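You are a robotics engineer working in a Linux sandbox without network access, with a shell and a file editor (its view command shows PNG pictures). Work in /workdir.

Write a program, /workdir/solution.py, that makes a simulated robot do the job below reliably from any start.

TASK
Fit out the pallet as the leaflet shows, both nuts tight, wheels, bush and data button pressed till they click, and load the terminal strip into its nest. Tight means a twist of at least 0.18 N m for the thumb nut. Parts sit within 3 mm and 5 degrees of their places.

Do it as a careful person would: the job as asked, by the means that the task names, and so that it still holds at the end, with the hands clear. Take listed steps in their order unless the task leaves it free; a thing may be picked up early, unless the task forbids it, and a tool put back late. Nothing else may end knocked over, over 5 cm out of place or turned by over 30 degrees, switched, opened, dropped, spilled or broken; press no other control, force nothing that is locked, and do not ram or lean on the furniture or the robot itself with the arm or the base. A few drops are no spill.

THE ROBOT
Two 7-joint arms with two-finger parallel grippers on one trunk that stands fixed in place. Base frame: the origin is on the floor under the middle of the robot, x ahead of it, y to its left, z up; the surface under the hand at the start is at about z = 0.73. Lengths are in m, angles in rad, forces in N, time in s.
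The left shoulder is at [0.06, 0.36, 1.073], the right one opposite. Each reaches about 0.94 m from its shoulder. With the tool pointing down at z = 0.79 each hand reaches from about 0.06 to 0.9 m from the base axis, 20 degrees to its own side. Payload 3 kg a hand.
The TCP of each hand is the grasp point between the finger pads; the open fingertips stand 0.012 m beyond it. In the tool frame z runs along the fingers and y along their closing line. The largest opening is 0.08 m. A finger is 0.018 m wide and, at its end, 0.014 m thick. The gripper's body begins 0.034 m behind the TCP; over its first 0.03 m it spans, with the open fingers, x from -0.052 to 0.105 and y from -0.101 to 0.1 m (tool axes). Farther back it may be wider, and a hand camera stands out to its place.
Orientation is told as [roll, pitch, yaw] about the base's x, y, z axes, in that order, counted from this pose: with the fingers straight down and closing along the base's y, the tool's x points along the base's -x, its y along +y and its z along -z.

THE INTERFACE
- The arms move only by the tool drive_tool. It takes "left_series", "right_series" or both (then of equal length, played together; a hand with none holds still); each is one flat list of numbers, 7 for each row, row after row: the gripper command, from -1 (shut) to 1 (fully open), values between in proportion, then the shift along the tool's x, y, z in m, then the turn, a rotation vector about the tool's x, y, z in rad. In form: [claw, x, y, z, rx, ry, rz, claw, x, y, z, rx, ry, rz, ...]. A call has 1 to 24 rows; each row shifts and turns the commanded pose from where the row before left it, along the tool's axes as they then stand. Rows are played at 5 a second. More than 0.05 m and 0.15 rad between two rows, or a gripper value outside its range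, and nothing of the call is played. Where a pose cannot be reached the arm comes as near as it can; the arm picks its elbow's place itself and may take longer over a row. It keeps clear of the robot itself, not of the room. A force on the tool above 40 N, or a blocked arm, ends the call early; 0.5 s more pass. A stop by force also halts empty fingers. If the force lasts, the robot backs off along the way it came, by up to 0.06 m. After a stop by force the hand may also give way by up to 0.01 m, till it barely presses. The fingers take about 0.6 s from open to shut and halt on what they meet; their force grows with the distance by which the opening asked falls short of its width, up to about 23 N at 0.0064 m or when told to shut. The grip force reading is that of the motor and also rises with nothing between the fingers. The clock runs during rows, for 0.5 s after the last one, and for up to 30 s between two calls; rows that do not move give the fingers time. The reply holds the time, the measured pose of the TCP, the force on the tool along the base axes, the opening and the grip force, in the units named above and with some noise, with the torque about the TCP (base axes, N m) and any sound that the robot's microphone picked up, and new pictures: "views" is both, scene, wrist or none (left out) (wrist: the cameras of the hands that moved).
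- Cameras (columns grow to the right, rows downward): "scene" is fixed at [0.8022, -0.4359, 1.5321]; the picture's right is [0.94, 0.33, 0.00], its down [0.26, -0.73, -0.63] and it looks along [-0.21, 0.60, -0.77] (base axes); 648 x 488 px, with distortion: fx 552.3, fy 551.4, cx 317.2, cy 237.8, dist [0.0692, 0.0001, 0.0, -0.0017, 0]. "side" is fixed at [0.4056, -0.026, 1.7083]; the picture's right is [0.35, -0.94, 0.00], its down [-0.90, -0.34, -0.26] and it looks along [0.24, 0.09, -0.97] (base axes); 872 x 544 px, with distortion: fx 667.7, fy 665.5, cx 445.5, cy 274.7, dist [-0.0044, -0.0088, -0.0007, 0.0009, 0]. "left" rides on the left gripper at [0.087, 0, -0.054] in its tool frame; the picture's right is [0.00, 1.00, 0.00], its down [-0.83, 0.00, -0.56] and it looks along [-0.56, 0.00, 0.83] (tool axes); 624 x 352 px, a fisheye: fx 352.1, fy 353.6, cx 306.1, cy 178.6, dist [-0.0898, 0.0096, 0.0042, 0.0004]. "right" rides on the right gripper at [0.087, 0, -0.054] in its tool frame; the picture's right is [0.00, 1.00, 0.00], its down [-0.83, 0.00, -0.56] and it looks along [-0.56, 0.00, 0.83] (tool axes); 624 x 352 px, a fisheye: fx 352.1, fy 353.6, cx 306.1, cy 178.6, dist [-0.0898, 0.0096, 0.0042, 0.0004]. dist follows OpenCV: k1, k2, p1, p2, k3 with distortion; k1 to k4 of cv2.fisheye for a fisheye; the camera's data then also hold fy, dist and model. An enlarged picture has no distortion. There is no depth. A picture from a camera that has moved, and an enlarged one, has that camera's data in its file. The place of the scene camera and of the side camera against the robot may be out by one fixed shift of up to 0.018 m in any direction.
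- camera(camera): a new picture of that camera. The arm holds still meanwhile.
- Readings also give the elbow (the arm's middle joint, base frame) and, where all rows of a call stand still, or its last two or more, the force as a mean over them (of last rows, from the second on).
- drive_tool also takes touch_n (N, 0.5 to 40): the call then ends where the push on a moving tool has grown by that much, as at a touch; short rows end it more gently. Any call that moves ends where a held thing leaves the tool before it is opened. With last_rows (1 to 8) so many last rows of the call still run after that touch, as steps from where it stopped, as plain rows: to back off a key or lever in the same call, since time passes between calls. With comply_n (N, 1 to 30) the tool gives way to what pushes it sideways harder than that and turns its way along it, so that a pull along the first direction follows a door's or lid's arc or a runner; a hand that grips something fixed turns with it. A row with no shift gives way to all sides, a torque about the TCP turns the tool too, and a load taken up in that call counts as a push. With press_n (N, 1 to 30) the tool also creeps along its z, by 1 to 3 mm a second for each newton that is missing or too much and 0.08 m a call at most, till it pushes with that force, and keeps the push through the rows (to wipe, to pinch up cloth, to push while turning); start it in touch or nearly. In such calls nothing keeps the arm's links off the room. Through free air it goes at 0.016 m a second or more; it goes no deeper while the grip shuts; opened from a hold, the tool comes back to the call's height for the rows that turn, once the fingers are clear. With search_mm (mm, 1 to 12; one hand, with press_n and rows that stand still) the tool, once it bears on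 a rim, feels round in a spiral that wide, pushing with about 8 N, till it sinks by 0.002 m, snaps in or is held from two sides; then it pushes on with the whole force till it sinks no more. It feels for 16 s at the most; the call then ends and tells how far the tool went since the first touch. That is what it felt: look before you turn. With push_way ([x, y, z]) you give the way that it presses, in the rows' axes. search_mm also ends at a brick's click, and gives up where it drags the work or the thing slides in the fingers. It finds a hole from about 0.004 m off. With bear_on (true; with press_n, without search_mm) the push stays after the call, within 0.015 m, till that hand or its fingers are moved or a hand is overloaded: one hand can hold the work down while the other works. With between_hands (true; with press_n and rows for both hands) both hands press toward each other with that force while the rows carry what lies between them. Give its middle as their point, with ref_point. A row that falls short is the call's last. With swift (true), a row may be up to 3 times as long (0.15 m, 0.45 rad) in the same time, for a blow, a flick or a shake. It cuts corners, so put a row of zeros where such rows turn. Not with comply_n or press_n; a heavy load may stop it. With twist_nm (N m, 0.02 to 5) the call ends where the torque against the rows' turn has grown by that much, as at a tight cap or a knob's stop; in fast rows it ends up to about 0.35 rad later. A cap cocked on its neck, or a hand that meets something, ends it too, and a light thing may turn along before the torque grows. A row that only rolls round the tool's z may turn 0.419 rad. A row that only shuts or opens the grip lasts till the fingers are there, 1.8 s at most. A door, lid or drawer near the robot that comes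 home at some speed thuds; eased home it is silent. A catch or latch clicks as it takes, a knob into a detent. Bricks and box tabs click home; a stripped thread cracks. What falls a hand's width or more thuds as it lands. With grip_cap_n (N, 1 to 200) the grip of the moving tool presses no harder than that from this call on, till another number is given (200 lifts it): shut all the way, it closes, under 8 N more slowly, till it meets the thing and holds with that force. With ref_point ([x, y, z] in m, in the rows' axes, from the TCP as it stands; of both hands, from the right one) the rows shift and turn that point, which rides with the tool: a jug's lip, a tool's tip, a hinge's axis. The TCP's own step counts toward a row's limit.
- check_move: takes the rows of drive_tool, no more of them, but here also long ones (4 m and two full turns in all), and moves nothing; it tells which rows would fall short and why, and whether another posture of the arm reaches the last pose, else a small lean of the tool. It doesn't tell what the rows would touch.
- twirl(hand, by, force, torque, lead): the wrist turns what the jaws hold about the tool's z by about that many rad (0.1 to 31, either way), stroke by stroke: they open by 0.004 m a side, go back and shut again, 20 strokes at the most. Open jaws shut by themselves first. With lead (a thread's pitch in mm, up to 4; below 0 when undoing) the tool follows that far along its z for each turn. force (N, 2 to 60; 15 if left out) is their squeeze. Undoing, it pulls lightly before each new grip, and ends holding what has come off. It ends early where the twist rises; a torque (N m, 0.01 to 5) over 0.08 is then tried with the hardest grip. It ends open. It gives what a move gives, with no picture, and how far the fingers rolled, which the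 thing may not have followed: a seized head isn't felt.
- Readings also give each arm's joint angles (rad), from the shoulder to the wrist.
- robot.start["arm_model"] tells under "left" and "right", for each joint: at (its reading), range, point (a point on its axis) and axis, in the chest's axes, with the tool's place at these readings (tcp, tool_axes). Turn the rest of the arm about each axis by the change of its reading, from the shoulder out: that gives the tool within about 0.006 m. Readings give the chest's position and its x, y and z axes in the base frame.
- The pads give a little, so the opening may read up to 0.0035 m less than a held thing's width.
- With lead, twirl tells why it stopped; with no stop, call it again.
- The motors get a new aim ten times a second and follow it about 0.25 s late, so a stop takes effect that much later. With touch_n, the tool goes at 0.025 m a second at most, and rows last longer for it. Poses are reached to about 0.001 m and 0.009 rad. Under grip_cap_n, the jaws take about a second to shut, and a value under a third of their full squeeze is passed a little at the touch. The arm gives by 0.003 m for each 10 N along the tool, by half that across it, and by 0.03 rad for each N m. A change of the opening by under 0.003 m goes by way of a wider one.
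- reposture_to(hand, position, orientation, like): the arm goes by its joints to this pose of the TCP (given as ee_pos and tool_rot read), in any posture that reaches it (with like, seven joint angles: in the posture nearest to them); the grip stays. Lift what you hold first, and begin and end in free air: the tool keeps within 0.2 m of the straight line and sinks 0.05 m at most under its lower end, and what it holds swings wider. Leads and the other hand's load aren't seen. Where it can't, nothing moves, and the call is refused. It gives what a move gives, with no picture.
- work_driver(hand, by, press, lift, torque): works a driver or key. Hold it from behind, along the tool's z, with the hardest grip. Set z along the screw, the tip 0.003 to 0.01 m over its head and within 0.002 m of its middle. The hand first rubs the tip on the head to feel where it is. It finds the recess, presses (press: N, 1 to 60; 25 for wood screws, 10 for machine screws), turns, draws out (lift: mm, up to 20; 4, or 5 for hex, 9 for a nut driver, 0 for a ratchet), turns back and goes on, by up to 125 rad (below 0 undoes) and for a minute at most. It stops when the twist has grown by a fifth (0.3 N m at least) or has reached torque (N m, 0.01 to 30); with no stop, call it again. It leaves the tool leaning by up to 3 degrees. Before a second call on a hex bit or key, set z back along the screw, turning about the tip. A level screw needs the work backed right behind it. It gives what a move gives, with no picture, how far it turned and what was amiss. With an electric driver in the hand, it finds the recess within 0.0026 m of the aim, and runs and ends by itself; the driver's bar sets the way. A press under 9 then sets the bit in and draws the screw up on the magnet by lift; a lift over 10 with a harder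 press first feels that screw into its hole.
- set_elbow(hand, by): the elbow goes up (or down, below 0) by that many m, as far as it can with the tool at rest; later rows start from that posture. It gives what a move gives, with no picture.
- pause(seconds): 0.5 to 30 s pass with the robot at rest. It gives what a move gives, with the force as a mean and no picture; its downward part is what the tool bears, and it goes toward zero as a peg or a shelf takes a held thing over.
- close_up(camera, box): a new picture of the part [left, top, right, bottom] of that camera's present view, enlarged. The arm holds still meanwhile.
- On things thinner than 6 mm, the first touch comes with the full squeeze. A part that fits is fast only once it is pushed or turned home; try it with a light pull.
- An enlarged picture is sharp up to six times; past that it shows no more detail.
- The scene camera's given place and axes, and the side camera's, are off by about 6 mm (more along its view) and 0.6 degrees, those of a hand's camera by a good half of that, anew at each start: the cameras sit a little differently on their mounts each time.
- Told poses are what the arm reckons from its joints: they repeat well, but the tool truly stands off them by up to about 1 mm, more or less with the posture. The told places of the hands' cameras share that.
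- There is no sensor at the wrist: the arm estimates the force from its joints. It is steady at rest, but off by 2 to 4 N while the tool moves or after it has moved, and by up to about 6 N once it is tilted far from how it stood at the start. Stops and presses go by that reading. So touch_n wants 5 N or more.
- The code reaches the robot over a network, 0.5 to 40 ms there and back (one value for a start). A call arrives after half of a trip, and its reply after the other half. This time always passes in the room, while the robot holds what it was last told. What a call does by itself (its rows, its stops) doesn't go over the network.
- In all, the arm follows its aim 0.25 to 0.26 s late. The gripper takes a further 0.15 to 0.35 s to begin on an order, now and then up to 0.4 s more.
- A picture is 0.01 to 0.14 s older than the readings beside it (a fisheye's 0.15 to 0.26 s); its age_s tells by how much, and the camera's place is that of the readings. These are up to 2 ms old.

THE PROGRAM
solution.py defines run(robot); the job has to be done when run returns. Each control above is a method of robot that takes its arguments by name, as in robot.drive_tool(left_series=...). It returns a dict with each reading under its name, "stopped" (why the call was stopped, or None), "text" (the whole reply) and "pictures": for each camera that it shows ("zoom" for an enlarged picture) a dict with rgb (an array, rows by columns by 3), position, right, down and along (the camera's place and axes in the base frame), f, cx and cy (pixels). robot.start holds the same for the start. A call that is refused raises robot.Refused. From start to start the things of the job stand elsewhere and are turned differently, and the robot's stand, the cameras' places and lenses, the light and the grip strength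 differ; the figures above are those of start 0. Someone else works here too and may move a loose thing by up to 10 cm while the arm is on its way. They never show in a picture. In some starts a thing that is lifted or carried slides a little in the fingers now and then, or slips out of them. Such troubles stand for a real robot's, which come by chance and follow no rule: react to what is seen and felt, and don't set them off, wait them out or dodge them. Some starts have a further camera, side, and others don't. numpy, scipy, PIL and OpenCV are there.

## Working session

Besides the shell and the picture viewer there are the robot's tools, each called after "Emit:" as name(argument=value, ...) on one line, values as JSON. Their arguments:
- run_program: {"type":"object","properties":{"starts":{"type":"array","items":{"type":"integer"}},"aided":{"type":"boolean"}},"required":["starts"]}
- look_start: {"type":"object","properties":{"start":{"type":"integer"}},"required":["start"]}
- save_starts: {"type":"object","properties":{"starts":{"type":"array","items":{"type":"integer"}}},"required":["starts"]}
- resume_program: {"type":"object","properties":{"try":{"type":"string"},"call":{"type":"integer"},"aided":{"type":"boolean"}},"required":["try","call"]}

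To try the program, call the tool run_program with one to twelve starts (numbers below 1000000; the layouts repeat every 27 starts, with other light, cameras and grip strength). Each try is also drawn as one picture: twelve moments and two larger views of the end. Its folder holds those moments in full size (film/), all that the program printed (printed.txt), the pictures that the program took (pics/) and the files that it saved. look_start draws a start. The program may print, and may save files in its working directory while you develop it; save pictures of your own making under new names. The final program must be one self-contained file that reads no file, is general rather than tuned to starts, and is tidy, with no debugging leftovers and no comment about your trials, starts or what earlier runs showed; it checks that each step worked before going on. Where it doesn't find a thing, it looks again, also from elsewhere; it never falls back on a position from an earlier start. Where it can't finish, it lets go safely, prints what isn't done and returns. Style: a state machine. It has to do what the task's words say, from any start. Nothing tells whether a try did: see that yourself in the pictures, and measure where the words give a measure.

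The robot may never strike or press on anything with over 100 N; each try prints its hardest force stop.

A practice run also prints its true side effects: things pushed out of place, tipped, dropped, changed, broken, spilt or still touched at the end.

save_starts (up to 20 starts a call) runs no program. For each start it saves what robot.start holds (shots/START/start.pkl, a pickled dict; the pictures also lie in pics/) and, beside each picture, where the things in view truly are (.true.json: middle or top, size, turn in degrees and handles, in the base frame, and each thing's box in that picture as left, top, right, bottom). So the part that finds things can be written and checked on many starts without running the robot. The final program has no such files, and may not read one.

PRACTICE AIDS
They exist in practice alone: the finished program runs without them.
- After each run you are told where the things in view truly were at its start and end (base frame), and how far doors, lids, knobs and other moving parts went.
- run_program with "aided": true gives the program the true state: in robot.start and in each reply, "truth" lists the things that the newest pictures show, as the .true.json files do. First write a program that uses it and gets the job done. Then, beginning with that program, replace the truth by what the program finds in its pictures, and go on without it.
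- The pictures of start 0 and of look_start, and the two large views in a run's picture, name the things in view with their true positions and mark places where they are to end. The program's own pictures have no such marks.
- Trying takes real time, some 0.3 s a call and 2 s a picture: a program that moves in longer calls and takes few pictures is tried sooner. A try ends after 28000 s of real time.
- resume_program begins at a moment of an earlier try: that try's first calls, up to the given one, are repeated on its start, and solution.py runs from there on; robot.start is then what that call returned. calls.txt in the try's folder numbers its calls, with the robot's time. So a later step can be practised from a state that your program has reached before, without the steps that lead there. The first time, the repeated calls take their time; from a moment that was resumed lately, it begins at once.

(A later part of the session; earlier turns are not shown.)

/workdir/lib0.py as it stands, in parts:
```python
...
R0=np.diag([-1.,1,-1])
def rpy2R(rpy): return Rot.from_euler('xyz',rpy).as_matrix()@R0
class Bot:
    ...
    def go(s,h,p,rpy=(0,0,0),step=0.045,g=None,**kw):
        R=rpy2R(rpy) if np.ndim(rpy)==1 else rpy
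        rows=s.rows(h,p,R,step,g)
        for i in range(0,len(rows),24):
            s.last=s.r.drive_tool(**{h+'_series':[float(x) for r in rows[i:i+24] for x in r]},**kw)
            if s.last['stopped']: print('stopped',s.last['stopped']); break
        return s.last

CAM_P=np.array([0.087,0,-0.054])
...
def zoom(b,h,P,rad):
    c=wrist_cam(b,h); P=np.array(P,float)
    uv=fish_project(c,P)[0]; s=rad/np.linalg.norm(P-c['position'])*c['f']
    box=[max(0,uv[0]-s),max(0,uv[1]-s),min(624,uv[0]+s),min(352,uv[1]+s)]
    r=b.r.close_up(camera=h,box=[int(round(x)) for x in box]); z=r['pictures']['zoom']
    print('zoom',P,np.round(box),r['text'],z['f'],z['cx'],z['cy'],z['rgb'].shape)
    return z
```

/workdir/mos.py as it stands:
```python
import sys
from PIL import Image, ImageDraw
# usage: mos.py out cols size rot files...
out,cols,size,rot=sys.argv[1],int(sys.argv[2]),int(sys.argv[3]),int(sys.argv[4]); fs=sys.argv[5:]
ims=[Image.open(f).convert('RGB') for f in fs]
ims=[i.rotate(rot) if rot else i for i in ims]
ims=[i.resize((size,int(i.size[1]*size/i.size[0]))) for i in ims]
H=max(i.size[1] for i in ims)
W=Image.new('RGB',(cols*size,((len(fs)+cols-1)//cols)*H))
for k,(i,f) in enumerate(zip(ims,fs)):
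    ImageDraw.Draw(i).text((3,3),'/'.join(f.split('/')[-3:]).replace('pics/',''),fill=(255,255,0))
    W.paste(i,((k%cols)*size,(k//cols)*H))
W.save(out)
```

View /workdir/runs/006_start0/pics/017_zoom.png

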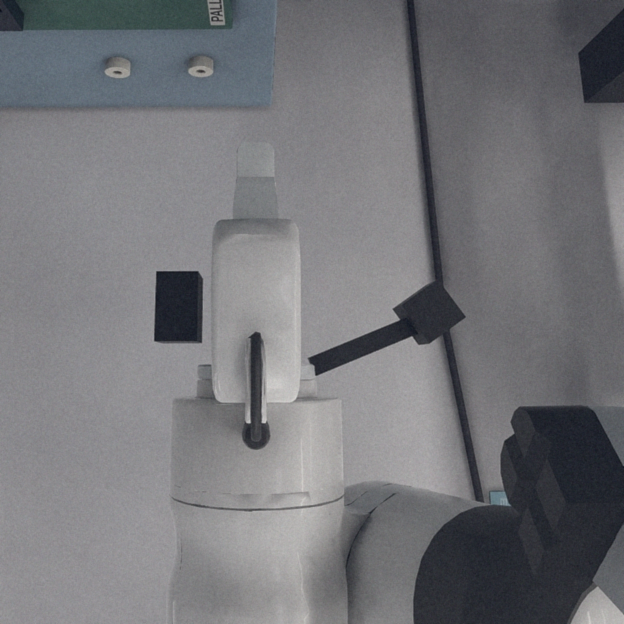

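View /workdir/runs/006_start0/film.png

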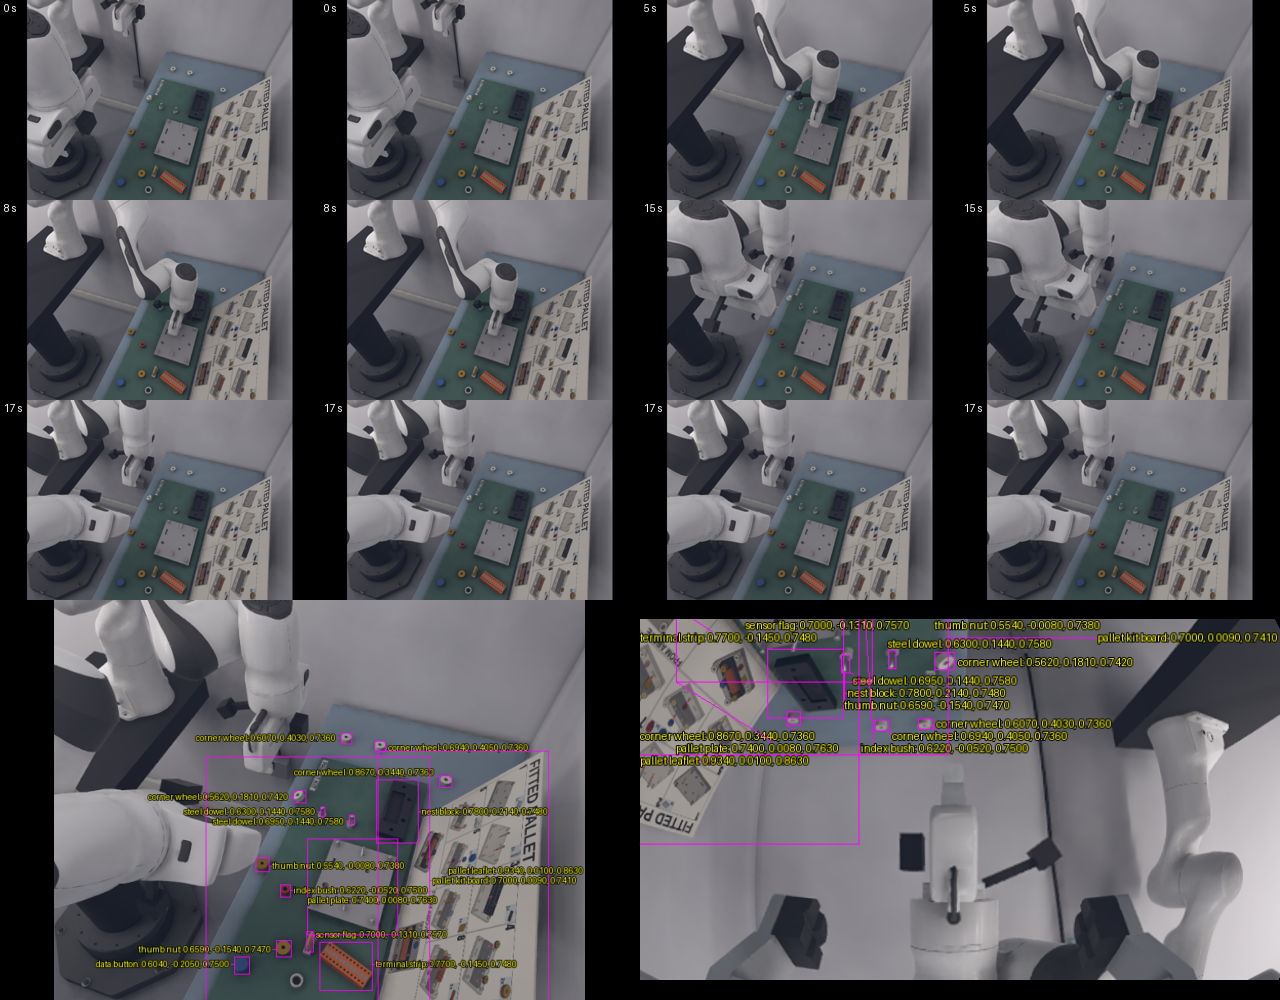

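```bash
cd /workdir; python3 mos.py v/a.png 3 650 0 $(for s in 2 4 8 9 12 17 19 23 24 26 22 20; do echo shots/$s/pics/000_side.png; done)
```

```text
(no output)
```

View /workdir/v/a.png

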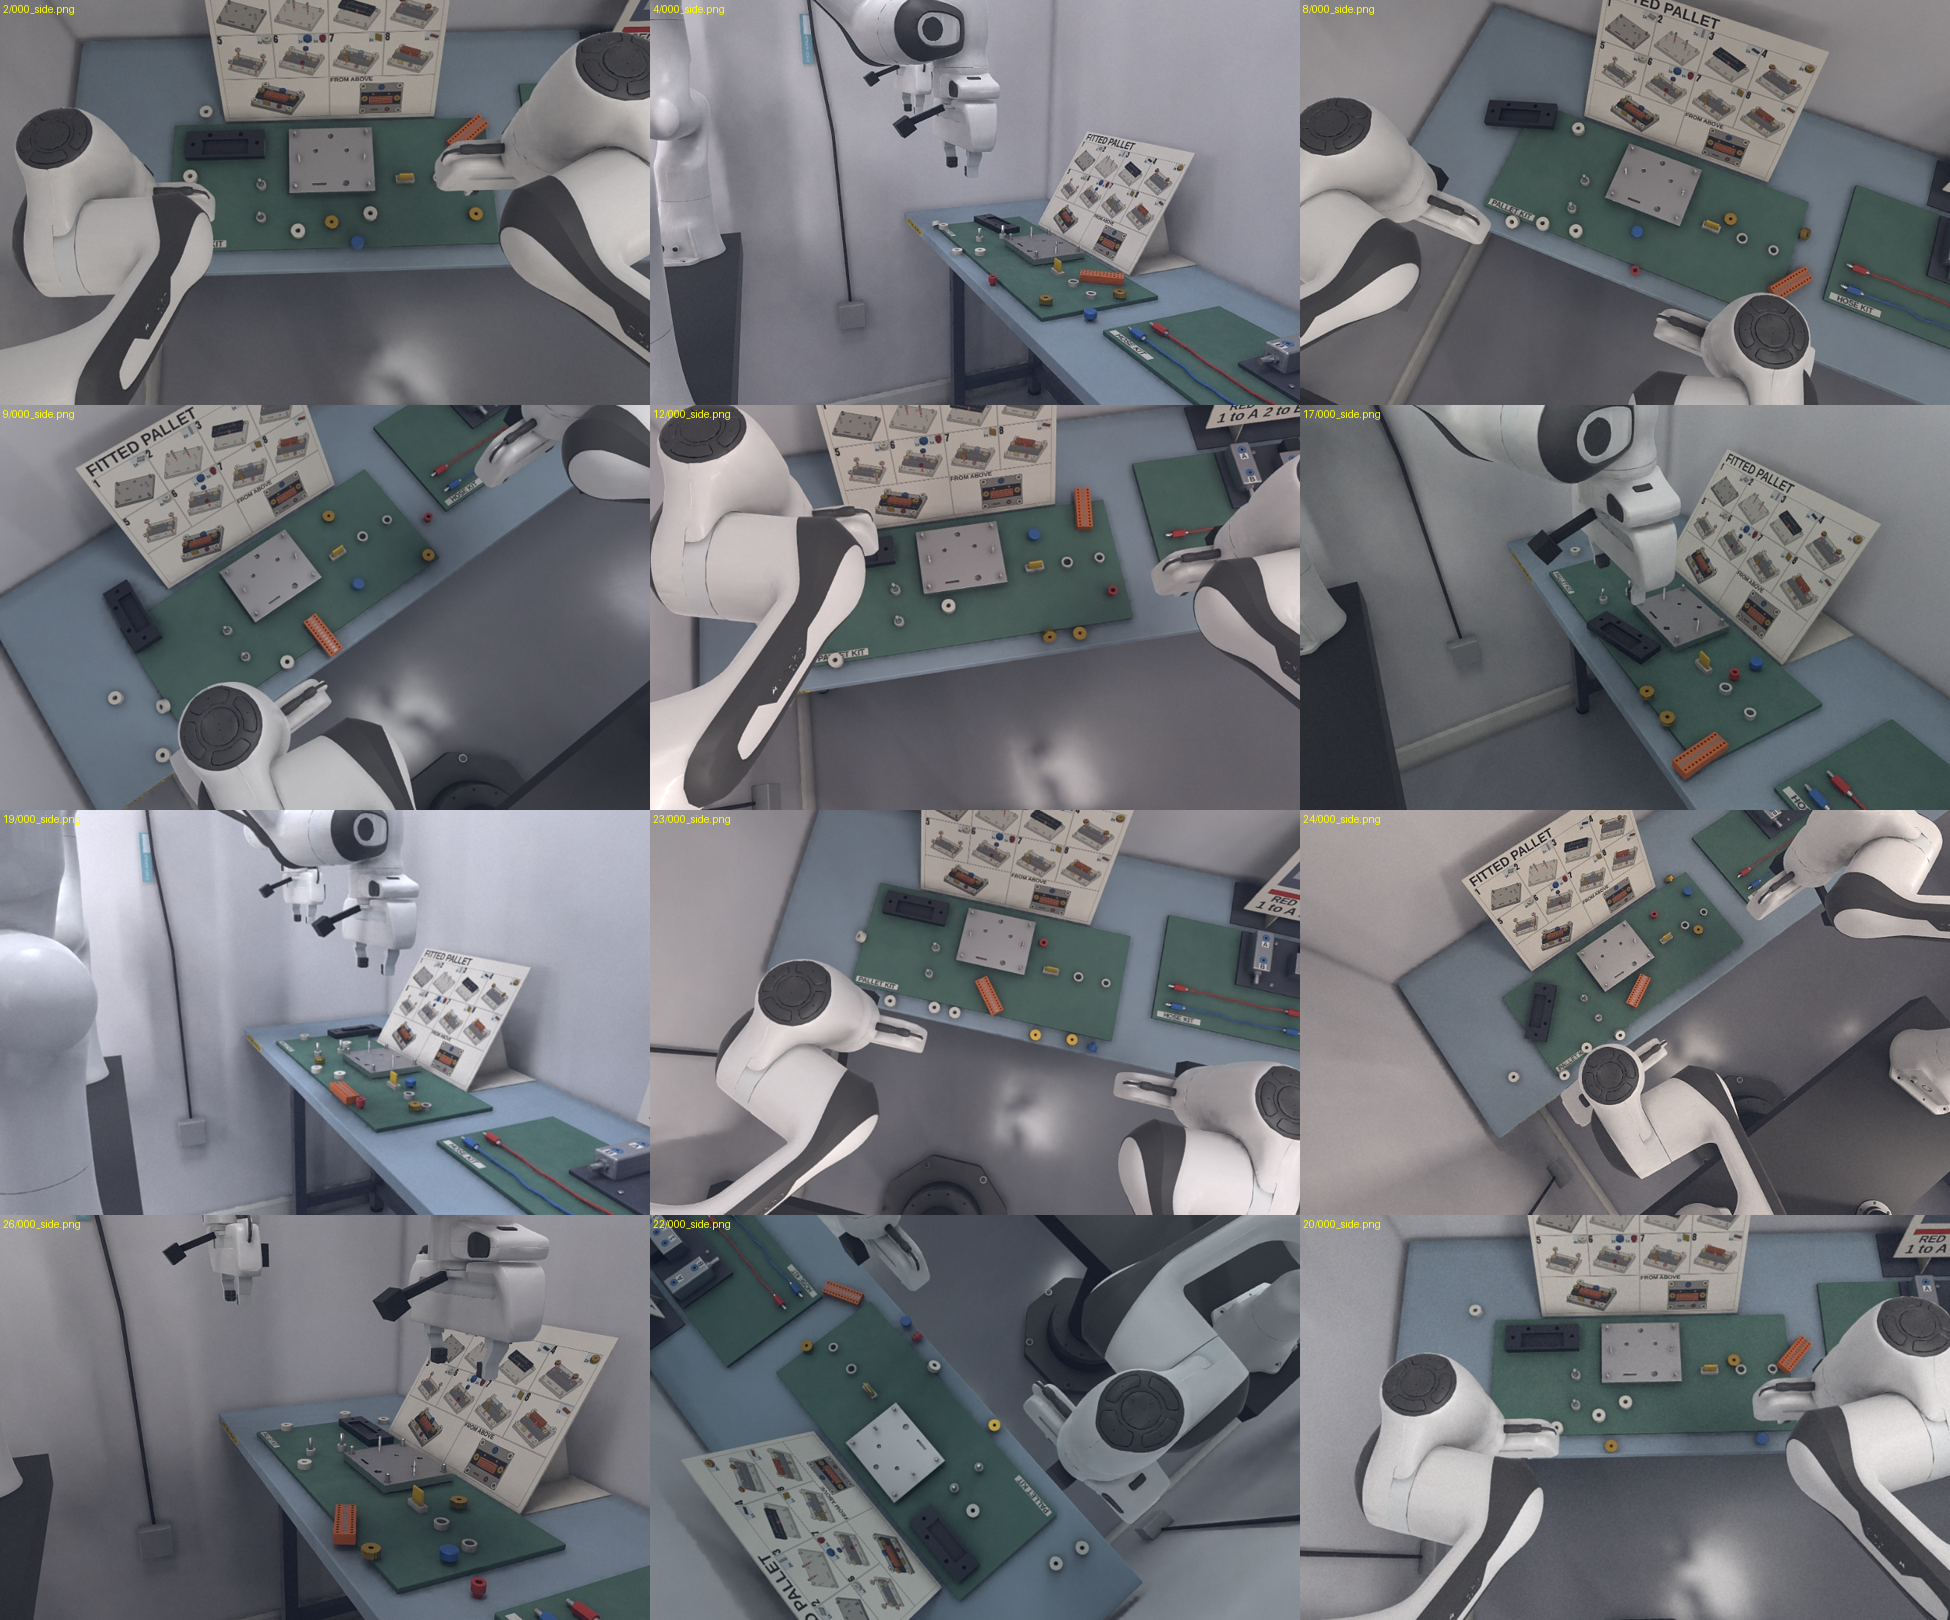

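```bash
cd /workdir; python3 - <<'E'
import pickle,numpy as np
from lib0 import *
for s in range(0,27,3):
    d=pickle.load(open(f'shots/{s}/start.pkl','rb'))
    for h in ('left','right'):
        p=d['pictures'][h]; R=rpy2R(d[h+'_tool_rot']); 
        print(s,h,np.round(R.T@(p['position']-d[h+'_ee_pos']),4),np.round(R.T@p['along'],4),np.round(R.T@p['right'],4),p['f'],p['fy'],p['cx'],p['cy'],p['dist'])
E
cat >> lib0.py <<'E'

ALONG=np.array([-0.563,0,0.8264])
def look_pose(P,dist,yaw,pitch,roll=0):
    R=Rot.from_euler('z',yaw).as_matrix()@Rot.from_euler('y',pitch).as_matrix()@Rot.from_euler('x',roll).as_matrix()@R0
    return np.array(P)-R@(ALONG*dist+CAM_P),R
E
cat > solution.py <<'E'
import sys; sys.path.insert(0,'/workdir')
from lib0 import *
def run(robot):
    b=Bot(robot); out=[]
    T={t['name']:t for t in robot.start['truth']}
    f=T['sensor flag']['centre']; P=np.array([f[0]+0.04,f[1]+0.14,0.755])
    for h,o,sg in (('left','right',1),('right','left',-1)):
        b.go(o,[0.40,-0.45*sg,1.05])
        for dist,yaw,pitch,roll in [(0.2,0,0,0),(0.2,-1.2,0,0),(0.2,-0.6,0.3,0),(0.2,0.7,0,0),(0.24,-0.4,-0.3,0),(0.26,-1.57,0.35,0),(0.2,0,0,0.3),(0.16,-0.3,0,0),(0.3,0,0.3,0),(0.2,-2.3,0.3,0)]:
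            p,R=look_pose(P,dist,yaw*sg,pitch,roll*sg)
            r=b.go(h,p,R)
            print(h,np.round(p,3),r[h+'_ee_pos'],r[h+'_tool_rot'],r[h+'_joint angles'])
            z=zoom(b,h,P,0.095)
            out.append(dict(h=h,pic=z,pos=r[h+'_ee_pos'],rot=r[h+'_tool_rot'],q=r[h+'_joint angles'],open=r[h+'_opening']))
        b.go(h,[0.6,0.2*sg,1.0],(0,0,0))
    pickle.dump(out,open('cal.pkl','wb'))
E
```

```text
0 left [ 0.087   0.0002 -0.0534] [-0.5635 -0.001   0.8262] [-1.0e-04  1.0e+00  1.1e-03] 352.1 353.6 306.1 178.6 [-0.0898  0.0096  0.0042  0.0004]
0 right [ 0.0867 -0.0005 -0.0538] [-0.5625 -0.001   0.8268] [-5.e-04  1.e+00  9.e-04] 352.1 353.6 306.1 178.6 [-0.0898  0.0096  0.0042  0.0004]
3 left [ 0.0871  0.0004 -0.0536] [-0.5621  0.001   0.827 ] [ 7.e-04  1.e+00 -7.e-04] 352.1 353.6 306.1 178.6 [-0.0898  0.0096  0.0042  0.0004]
3 right [ 0.0867 -0.0003 -0.0541] [-5.616e-01 -1.000e-04  8.273e-01] [-6.e-04  1.e+00 -2.e-04] 352.1 353.6 306.1 178.6 [-0.0898  0.0096  0.0042  0.0004]
6 left [ 0.087   0.0002 -0.0535] [-5.622e-01 -8.000e-04  8.270e-01] [-9.e-04  1.e+00  3.e-04] 352.1 353.6 306.1 178.6 [-0.0898  0.0096  0.0042  0.0004]
6 right [ 0.0868 -0.0005 -0.0538] [-0.5626 -0.0014  0.8268] [-7.0e-04  1.0e+00  1.1e-03] 352.1 353.6 306.1 178.6 [-0.0898  0.0096  0.0042  0.0004]
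9 left [ 0.0865 -0.0004 -0.0532] [-5.629e-01  6.000e-04  8.266e-01] [ 8.e-04  1.e+00 -3.e-04] 352.1 353.6 306.1 178.6 [-0.0898  0.0096  0.0042  0.0004]
9 right [ 0.0862  0.0001 -0.0536] [-5.620e-01  5.000e-04  8.272e-01] [-1.e-04  1.e+00 -6.e-04] 352.1 353.6 306.1 178.6 [-0.0898  0.0096  0.0042  0.0004]
12 left [ 0.0868  0.     -0.0529] [-0.5623 -0.0009  0.827 ] [-7.e-04  1.e+00  6.e-04] 352.1 353.6 306.1 178.6 [-0.0898  0.0096  0.0042  0.0004]
12 right [ 0.0865 -0.0001 -0.0538] [-5.629e-01  2.000e-04  8.266e-01] [4.e-04 1.e+00 0.e+00] 352.1 353.6 306.1 178.6 [-0.0898  0.0096  0.0042  0.0004]
15 left [ 0.0863 -0.0001 -0.0533] [-0.5612  0.0015  0.8277] [ 1.3e-03  1.0e+00 -9.0e-04] 352.1 353.6 306.1 178.6 [-0.0898  0.0096  0.0042  0.0004]
15 right [ 0.0867  0.0006 -0.0538] [-0.5612  0.0012  0.8277] [ 1.2e-03  1.0e+00 -7.0e-04] 352.1 353.6 306.1 178.6 [-0.0898  0.0096  0.0042  0.0004]
18 left [ 0.0862 -0.0003 -0.0534] [-0.5605  0.001   0.8283] [ 5.e-04  1.e+00 -9.e-04] 352.1 353.6 306.1 178.6 [-0.0898  0.0096  0.0042  0.0004]
18 right [ 0.0864  0.0001 -0.0536] [-5.619e-01  7.000e-04  8.272e-01] [ 2.e-04  1.e+00 -7.e-04] 352.1 353.6 306.1 178.6 [-0.0898  0.0096  0.0042  0.0004]
21 left [ 0.0869  0.0003 -0.0535] [-0.5631 -0.0009  0.8264] [2.0e-04 1.0e+00 1.3e-03] 352.1 353.6 306.1 178.6 [-0.0898  0.0096  0.0042  0.0004]
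21 right [ 0.0868 -0.0005 -0.0537] [-5.640e-01 -4.000e-04  8.258e-01] [0.0012 1.     0.0013] 352.1 353.6 306.1 178.6 [-0.0898  0.0096  0.0042  0.0004]
24 left [ 0.0864  0.     -0.0533] [-5.630e-01 -1.000e-04  8.264e-01] [-6.e-04  1.e+00 -2.e-04] 352.1 353.6 306.1 178.6 [-0.0898  0.0096  0.0042  0.0004]
24 right [ 0.0866  0.     -0.0537] [-0.5637  0.0013  0.8259] [ 1.1e-03  1.0e+00 -9.0e-04] 352.1 353.6 306.1 178.6 [-0.0898  0.0096  0.0042  0.0004]
```

Emit:
run_program(starts=[0,1], aided=true)

```text
start 0: the program ran to its end; ended at 53 s after 44 calls; force stops 0; side effects: none; picture: runs/007_start0/film.png
truly, at the start (base frame, m): steel dowel middle [0.63, 0.145, 0.758], turned -90.0 degrees; steel dowel middle [0.695, 0.145, 0.758], turned -90.0 degrees; nest block middle [0.78, 0.215, 0.748], turned -90.0 degrees; sensor flag middle [0.7, -0.13, 0.757], turned -90.0 degrees; terminal strip middle [0.77, -0.144, 0.748], turned -17.0 degrees; corner wheel middle [0.867, 0.344, 0.736], turned 55.0 degrees; corner wheel middle [0.694, 0.405, 0.736], turned -44.0 degrees; corner wheel middle [0.607, 0.403, 0.736], turned 102.0 degrees; corner wheel middle [0.562, 0.181, 0.742], turned 148.0 degrees; thumb nut middle [0.659, -0.153, 0.747], turned 78.0 degrees; thumb nut middle [0.554, -0.008, 0.738], turned 100.0 degrees; index bush middle [0.622, -0.051, 0.75], turned 171.0 degrees; data button middle [0.604, -0.204, 0.75], turned 3.0 degrees; blue hose plug middle [0.682, -0.424, 0.747], turned -112.0 degrees; red hose plug middle [0.727, -0.424, 0.747], turned -112.0 degrees; pallet kit board middle [0.7, 0.01, 0.741], turned -90.0 degrees
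truly, at the end (base frame, m): steel dowel middle [0.63, 0.145, 0.758], turned -90.0 degrees; steel dowel middle [0.695, 0.145, 0.758], turned -90.0 degrees; nest block middle [0.78, 0.215, 0.748], turned -90.0 degrees; sensor flag middle [0.7, -0.13, 0.757], turned -90.0 degrees; terminal strip middle [0.77, -0.144, 0.748], turned -17.0 degrees; corner wheel middle [0.867, 0.344, 0.736], turned 55.0 degrees; corner wheel middle [0.694, 0.405, 0.736], turned -44.0 degrees; corner wheel middle [0.607, 0.403, 0.736], turned 102.0 degrees; corner wheel middle [0.562, 0.181, 0.742], turned 148.0 degrees; thumb nut middle [0.659, -0.153, 0.747], turned 78.0 degrees; thumb nut middle [0.554, -0.008, 0.738], turned 100.0 degrees; index bush middle [0.622, -0.051, 0.75], turned 171.0 degrees; data button middle [0.604, -0.204, 0.75], turned 3.0 degrees; blue hose plug middle [0.682, -0.424, 0.747], turned -112.0 degrees; pallet kit board middle [0.7, 0.01, 0.741], turned -90.0 degrees; pallet plate middle [0.74, 0.01, 0.763], turned -90.0 degrees
24, 624, 3)
right [0.714 0.01  0.866] [0.714, 0.0086, 0.8659] [-0.002, 0.004, -0.002] [0.428, 0.883, 0.122, 1.26, -0.112, 1.009, 0.567]
zoom [0.74  0.01  0.755] [143.  13. 478. 348.] 1.48 times; it has an f, cx and cy of its own 520.8 301.4 307.3 (624, 624, 3)
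right [ 0.731 -0.014  0.866] [0.7312, -0.0131, 0.8666] [-0.006, -0.004, 1.206] [0.264, 0.918, 0.316, 1.236, -0.295, 1.026, -0.592]
zoom [0.74  0.01  0.755] [141.   8. 476. 344.] 1.48 times; it has an f, cx and cy of its own 519.8 306.1 318.0 (624, 624, 3)
right [0.747 0.015 0.869] [0.7394, 0.0024, 0.8676] [0.017, 0.178, 0.846] [0.45, 1.299, 0.188, 0.469, -0.222, 1.555, -0.304]
zoom [0.74  0.01  0.755] [144.  12. 481. 349.] 1.46 times; it has an f, cx and cy of its own 514.4 296.7 307.3 (624, 624, 3)
right [0.72  0.026 0.866] [0.7213, 0.0266, 0.8666] [0.005, 0.0, -0.7] [0.602, 0.939, -0.112, 1.159, 0.106, 1.045, 1.182]
zoom [0.74  0.01  0.755] [138.  10. 473. 345.] 1.48 times; it has an f, cx and cy of its own 521.6 313.3 314.4 (624, 624, 3)
right [ 0.658 -0.025  0.879] [0.6578, -0.0252, 0.8789] [0.0, -0.304, 0.409] [0.454, 0.552, 0.054, 1.916, -0.15, 0.375, 0.22]
zoom [0.74  0.01  0.755] [167.  39. 446. 317.] 1.93 times; it has an f, cx and cy of its own 678.3 310.8 313.3 (624, 624, 3)
right [0.74  0.009 0.926] [0.7352, 0.0066, 0.923] [-0.014, 0.325, 1.504] [0.557, 1.218, 0.049, 0.485, -0.314, 1.623, -0.916]
zoom [0.74  0.01  0.755] [173.  48. 435. 309.] 2.09 times; it has an f, cx and cy of its own 737.0 317.6 312.0 (624, 624, 3)
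right [0.714 0.043 0.861] [0.7135, 0.0433, 0.8616] [-0.3, 0.0, -0.002] [0.686, 1.199, -0.183, 0.686, -0.075, 1.436, 0.623]
zoom [0.74  0.01  0.755] [140.  13. 474. 346.] 1.49 times; it has an f, cx and cy of its own 524.7 309.7 309.7 (624, 624, 3)
right [0.737 0.009 0.833] [0.7373, 0.0089, 0.833] [0.0, -0.002, 0.302] [0.513, 1.018, -0.024, 1.101, 0.024, 1.023, 0.187]
zoom [0.74  0.01  0.755] [ 98.   0. 518. 352.] 1.07 times; it has an f, cx and cy of its own 375.8 307.6 317.0 (624, 624, 3)
right [0.719 0.01  0.964] [0.7234, 0.0104, 0.9308] [0.009, 0.225, 0.079] [0.48, 1.187, 0.007, 0.504, 0.091, 1.653, 0.405]
zoom [0.74  0.01  0.755] [176.  42. 430. 296.] 2.15 times; it has an f, cx and cy of its own 758.7 320.5 338.3 (624, 624, 3)
right [0.734 0.016 0.869] [0.7218, 0.009, 0.9293] [0.009, 0.227, 0.149] [0.482, 1.241, 0.009, 0.41, 0.077, 1.703, 0.342]
zoom [0.74  0.01  0.755] [175.  45. 430. 300.] 2.15 times; it has an f, cx and cy of its own 757.8 321.8 328.6 (624, 624, 3)

start 1: the program ran to its end; ended at 55 s after 44 calls; force stops 0; side effects: none; picture: runs/007_start1/film.png
truly, at the start (base frame, m): steel dowel middle [0.63, 0.195, 0.758], turned -90.0 degrees; steel dowel middle [0.695, 0.195, 0.758], turned -90.0 degrees; nest block middle [0.782, 0.377, 0.747], turned -74.0 degrees; sensor flag middle [0.7, -0.08, 0.757], turned -90.0 degrees; terminal strip middle [0.602, 0.154, 0.748], turned -1.0 degrees; corner wheel middle [0.688, 0.41, 0.736], turned 121.0 degrees; corner wheel middle [0.594, 0.289, 0.746], turned -4.0 degrees; corner wheel middle [0.588, 0.423, 0.736], turned -40.0 degrees; corner wheel middle [0.598, -0.021, 0.746], turned -105.0 degrees; thumb nut middle [0.698, -0.172, 0.747], turned -88.0 degrees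; thumb nut middle [0.611, 0.095, 0.747], turned -120.0 degrees; index bush middle [0.611, 0.05, 0.75], turned -148.0 degrees; data button middle [0.734, -0.074, 0.75], turned 54.0 degrees; blue hose plug middle [0.682, -0.374, 0.747], turned -112.0 degrees; red hose plug middle [0.727, -0.374, 0.747], turned -112.0 degrees; pallet kit board middle [0.7, 0.06, 0.741], turned -90.0 degrees
truly, at the end (base frame, m): steel dowel middle [0.63, 0.195, 0.758], turned -90.0 degrees; steel dowel middle [0.695, 0.195, 0.758], turned -90.0 degrees; nest block middle [0.782, 0.377, 0.747], turned -74.0 degrees; sensor flag middle [0.7, -0.08, 0.757], turned -90.0 degrees; terminal strip middle [0.602, 0.154, 0.748], turned -1.0 degrees; corner wheel middle [0.688, 0.41, 0.736], turned 121.0 degrees; corner wheel middle [0.594, 0.289, 0.746], turned -4.0 degrees; corner wheel middle [0.588, 0.423, 0.736], turned -40.0 degrees; corner wheel middle [0.598, -0.021, 0.746], turned -105.0 degrees; thumb nut middle [0.698, -0.172, 0.747], turned -88.0 degrees; thumb nut middle [0.611, 0.095, 0.747], turned -120.0 degrees; index bush middle [0.611, 0.05, 0.75], turned -148.0 degrees; data button middle [0.734, -0.074, 0.75], turned 54.0 degrees; blue hose plug middle [0.682, -0.374, 0.747], turned -112.0 degrees; red hose plug middle [0.727, -0.374, 0.747], turned -112.0 degrees; pallet kit board middle [0.7, 0.06, 0.741], turned -90.0 degrees
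9.6 312.1 (624, 624, 3)
right [0.714 0.06  0.866] [0.7147, 0.0592, 0.8674] [-0.003, 0.002, 0.002] [0.503, 1.002, 0.115, 1.04, -0.11, 1.107, 0.613]
zoom [0.74  0.06  0.755] [141.  10. 474. 343.] 1.49 times; it has an f, cx and cy of its own 525.7 308.4 316.9 (624, 624, 3)
right [0.731 0.036 0.866] [0.7318, 0.0352, 0.8661] [-0.002, 0.0, 1.197] [0.365, 1.028, 0.291, 1.026, -0.279, 1.121, -0.555]
zoom [0.74  0.06  0.755] [141.  12. 476. 346.] 1.48 times; it has an f, cx and cy of its own 522.5 306.1 310.9 (624, 624, 3)
right [0.747 0.065 0.869] [0.7357, 0.0452, 0.8661] [0.019, 0.093, 1.006] [0.489, 1.349, 0.25, 0.4, -0.265, 1.497, -0.417]
zoom [0.74  0.06  0.755] [140.  10. 478. 348.] 1.46 times; it has an f, cx and cy of its own 515.0 304.9 310.9 (624, 624, 3)
right [0.72  0.076 0.866] [0.7202, 0.0761, 0.8669] [0.005, 0.0, -0.707] [0.625, 1.079, -0.08, 0.902, 0.079, 1.159, 1.264]
zoom [0.74  0.06  0.755] [139.  10. 473. 344.] 1.49 times; it has an f, cx and cy of its own 523.5 312.1 315.6 (624, 624, 3)
right [0.658 0.025 0.879] [0.6586, 0.025, 0.8792] [0.0, -0.298, 0.412] [0.51, 0.62, 0.066, 1.791, -0.19, 0.443, 0.307]
zoom [0.74  0.06  0.755] [166.  39. 444. 317.] 1.94 times; it has an f, cx and cy of its own 681.7 314.8 313.3 (624, 624, 3)
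right [0.74  0.059 0.926] [0.7215, 0.0518, 0.9157] [-0.066, 0.227, 1.318] [0.571, 1.251, 0.147, 0.447, -0.333, 1.583, -0.681]
zoom [0.74  0.06  0.755] [163.  36. 432. 305.] 2.00 times; it has an f, cx and cy of its own 704.7 334.8 333.4 (624, 624, 3)
right [0.714 0.093 0.861] [0.7183, 0.0559, 0.9076] [-0.117, 0.217, 1.117] [0.613, 1.227, 0.012, 0.508, -0.216, 1.543, -0.49]
zoom [0.74  0.06  0.755] [166.  34. 444. 312.] 1.92 times; it has an f, cx and cy of its own 677.0 314.7 326.2 (624, 624, 3)
right [0.737 0.059 0.833] [0.7372, 0.0598, 0.8338] [0.003, 0.0, 0.297] [0.562, 1.176, -0.019, 0.803, 0.023, 1.161, 0.25]
zoom [0.74  0.06  0.755] [ 95.   0. 512. 352.] 1.08 times; it has an f, cx and cy of its own 379.7 317.6 317.1 (624, 624, 3)
right [0.719 0.06  0.964] [0.7304, 0.0596, 0.8708] [0.014, 0.087, 0.213] [0.55, 1.288, -0.007, 0.49, 0.049, 1.442, 0.328]
zoom [0.74  0.06  0.755] [132.   0. 468. 334.] 1.45 times; it has an f, cx and cy of its own 510.6 326.3 338.9 (624, 624, 3)
right [0.734 0.066 0.869] [0.729, 0.058, 0.8717] [0.004, 0.089, 0.284] [0.553, 1.337, -0.005, 0.394, 0.031, 1.494, 0.264]
zoom [0.74  0.06  0.755] [136.   1. 469. 334.] 1.47 times; it has an f, cx and cy of its own 517.7 320.4 337.8 (624, 624, 3)
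```

```bash
cd /workdir; cat > t1.py <<'E'
import pickle,numpy as np,cv2
D=pickle.load(open('runs/007_start0/cal.pkl','rb'))
def ortho(p,z,c=(0.74,0.01),half=0.095,res=0.0002):
    n=int(2*half/res); g=(np.arange(n)-n/2)*res
    X,Y=np.meshgrid(c[0]-g,c[1]-g,indexing='ij')
    d=np.stack([X,Y,np.full_like(X,z)],-1)-p['position']
    u=p['cx']+p['f']*(d@p['right'])/(d@p['along']); v=p['cy']+p['f']*(d@p['down'])/(d@p['along'])
    im=cv2.remap(p['rgb'],u.astype('f4'),v.astype('f4'),cv2.INTER_CUBIC)
    im=cv2.convertScaleAbs(im,alpha=1.5)
    for k in range(-9,10):
        q=int(n/2+k*0.01/res)
        cv2.line(im,(q,0),(q,8),(255,255,0)); cv2.line(im,(0,q),(8,q),(255,255,0))
    return im
cv2.imwrite('v/a.png',np.hstack([ortho(D[2]['pic'],0.752),ortho(D[10]['pic'],0.752)])[:,:,::-1])
E
python3 t1.py; grep '^left' runs/007_start0/printed.txt
```

```text
left [0.714 0.01  0.866] [0.7136, 0.0109, 0.8668] [0.002, 0.003, 0.0] [0.346, 0.852, 0.199, 1.326, -0.18, 0.984, 0.579]
left [0.731 0.034 0.866] [0.7315, 0.034, 0.8656] [0.0, -0.002, -1.201] [0.18, 0.902, 0.389, 1.29, -0.358, 1.014, -0.578]
left [0.747 0.005 0.869] [0.7397, 0.0126, 0.8677] [-0.021, 0.209, -0.785] [0.438, 1.278, 0.155, 0.503, -0.188, 1.573, -0.265]
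left [ 0.72  -0.006  0.866] [0.7206, -0.0051, 0.8664] [0.0, 0.0, 0.707] [0.571, 0.894, -0.094, 1.237, 0.087, 1.014, 1.171]
left [0.658 0.045 0.879] [0.6595, 0.045, 0.879] [0.007, -0.302, -0.406] [0.407, 0.534, 0.075, 1.948, -0.173, 0.367, 0.211]
left [0.74  0.011 0.926] [0.7396, 0.0108, 0.9257] [-0.003, 0.344, -1.572] [0.487, 1.115, 0.164, 0.674, -0.433, 1.559, -0.949]
left [ 0.714 -0.023  0.861] [0.7141, -0.0229, 0.8615] [0.305, 0.002, 0.0] [0.597, 1.093, -0.012, 0.869, -0.248, 1.361, 0.665]
left [0.737 0.011 0.833] [0.7376, 0.011, 0.8329] [-0.004, -0.007, -0.3] [0.375, 0.977, 0.152, 1.187, -0.148, 0.981, 0.243]
left [0.719 0.01  0.964] [0.7203, 0.0093, 0.9536] [-0.005, 0.272, -0.026] [0.412, 1.176, 0.15, 0.468, -0.016, 1.745, 0.461]
left [0.734 0.004 0.869] [0.7188, 0.0109, 0.951] [-0.004, 0.276, -0.094] [0.415, 1.175, 0.15, 0.476, -0.03, 1.749, 0.396]
```

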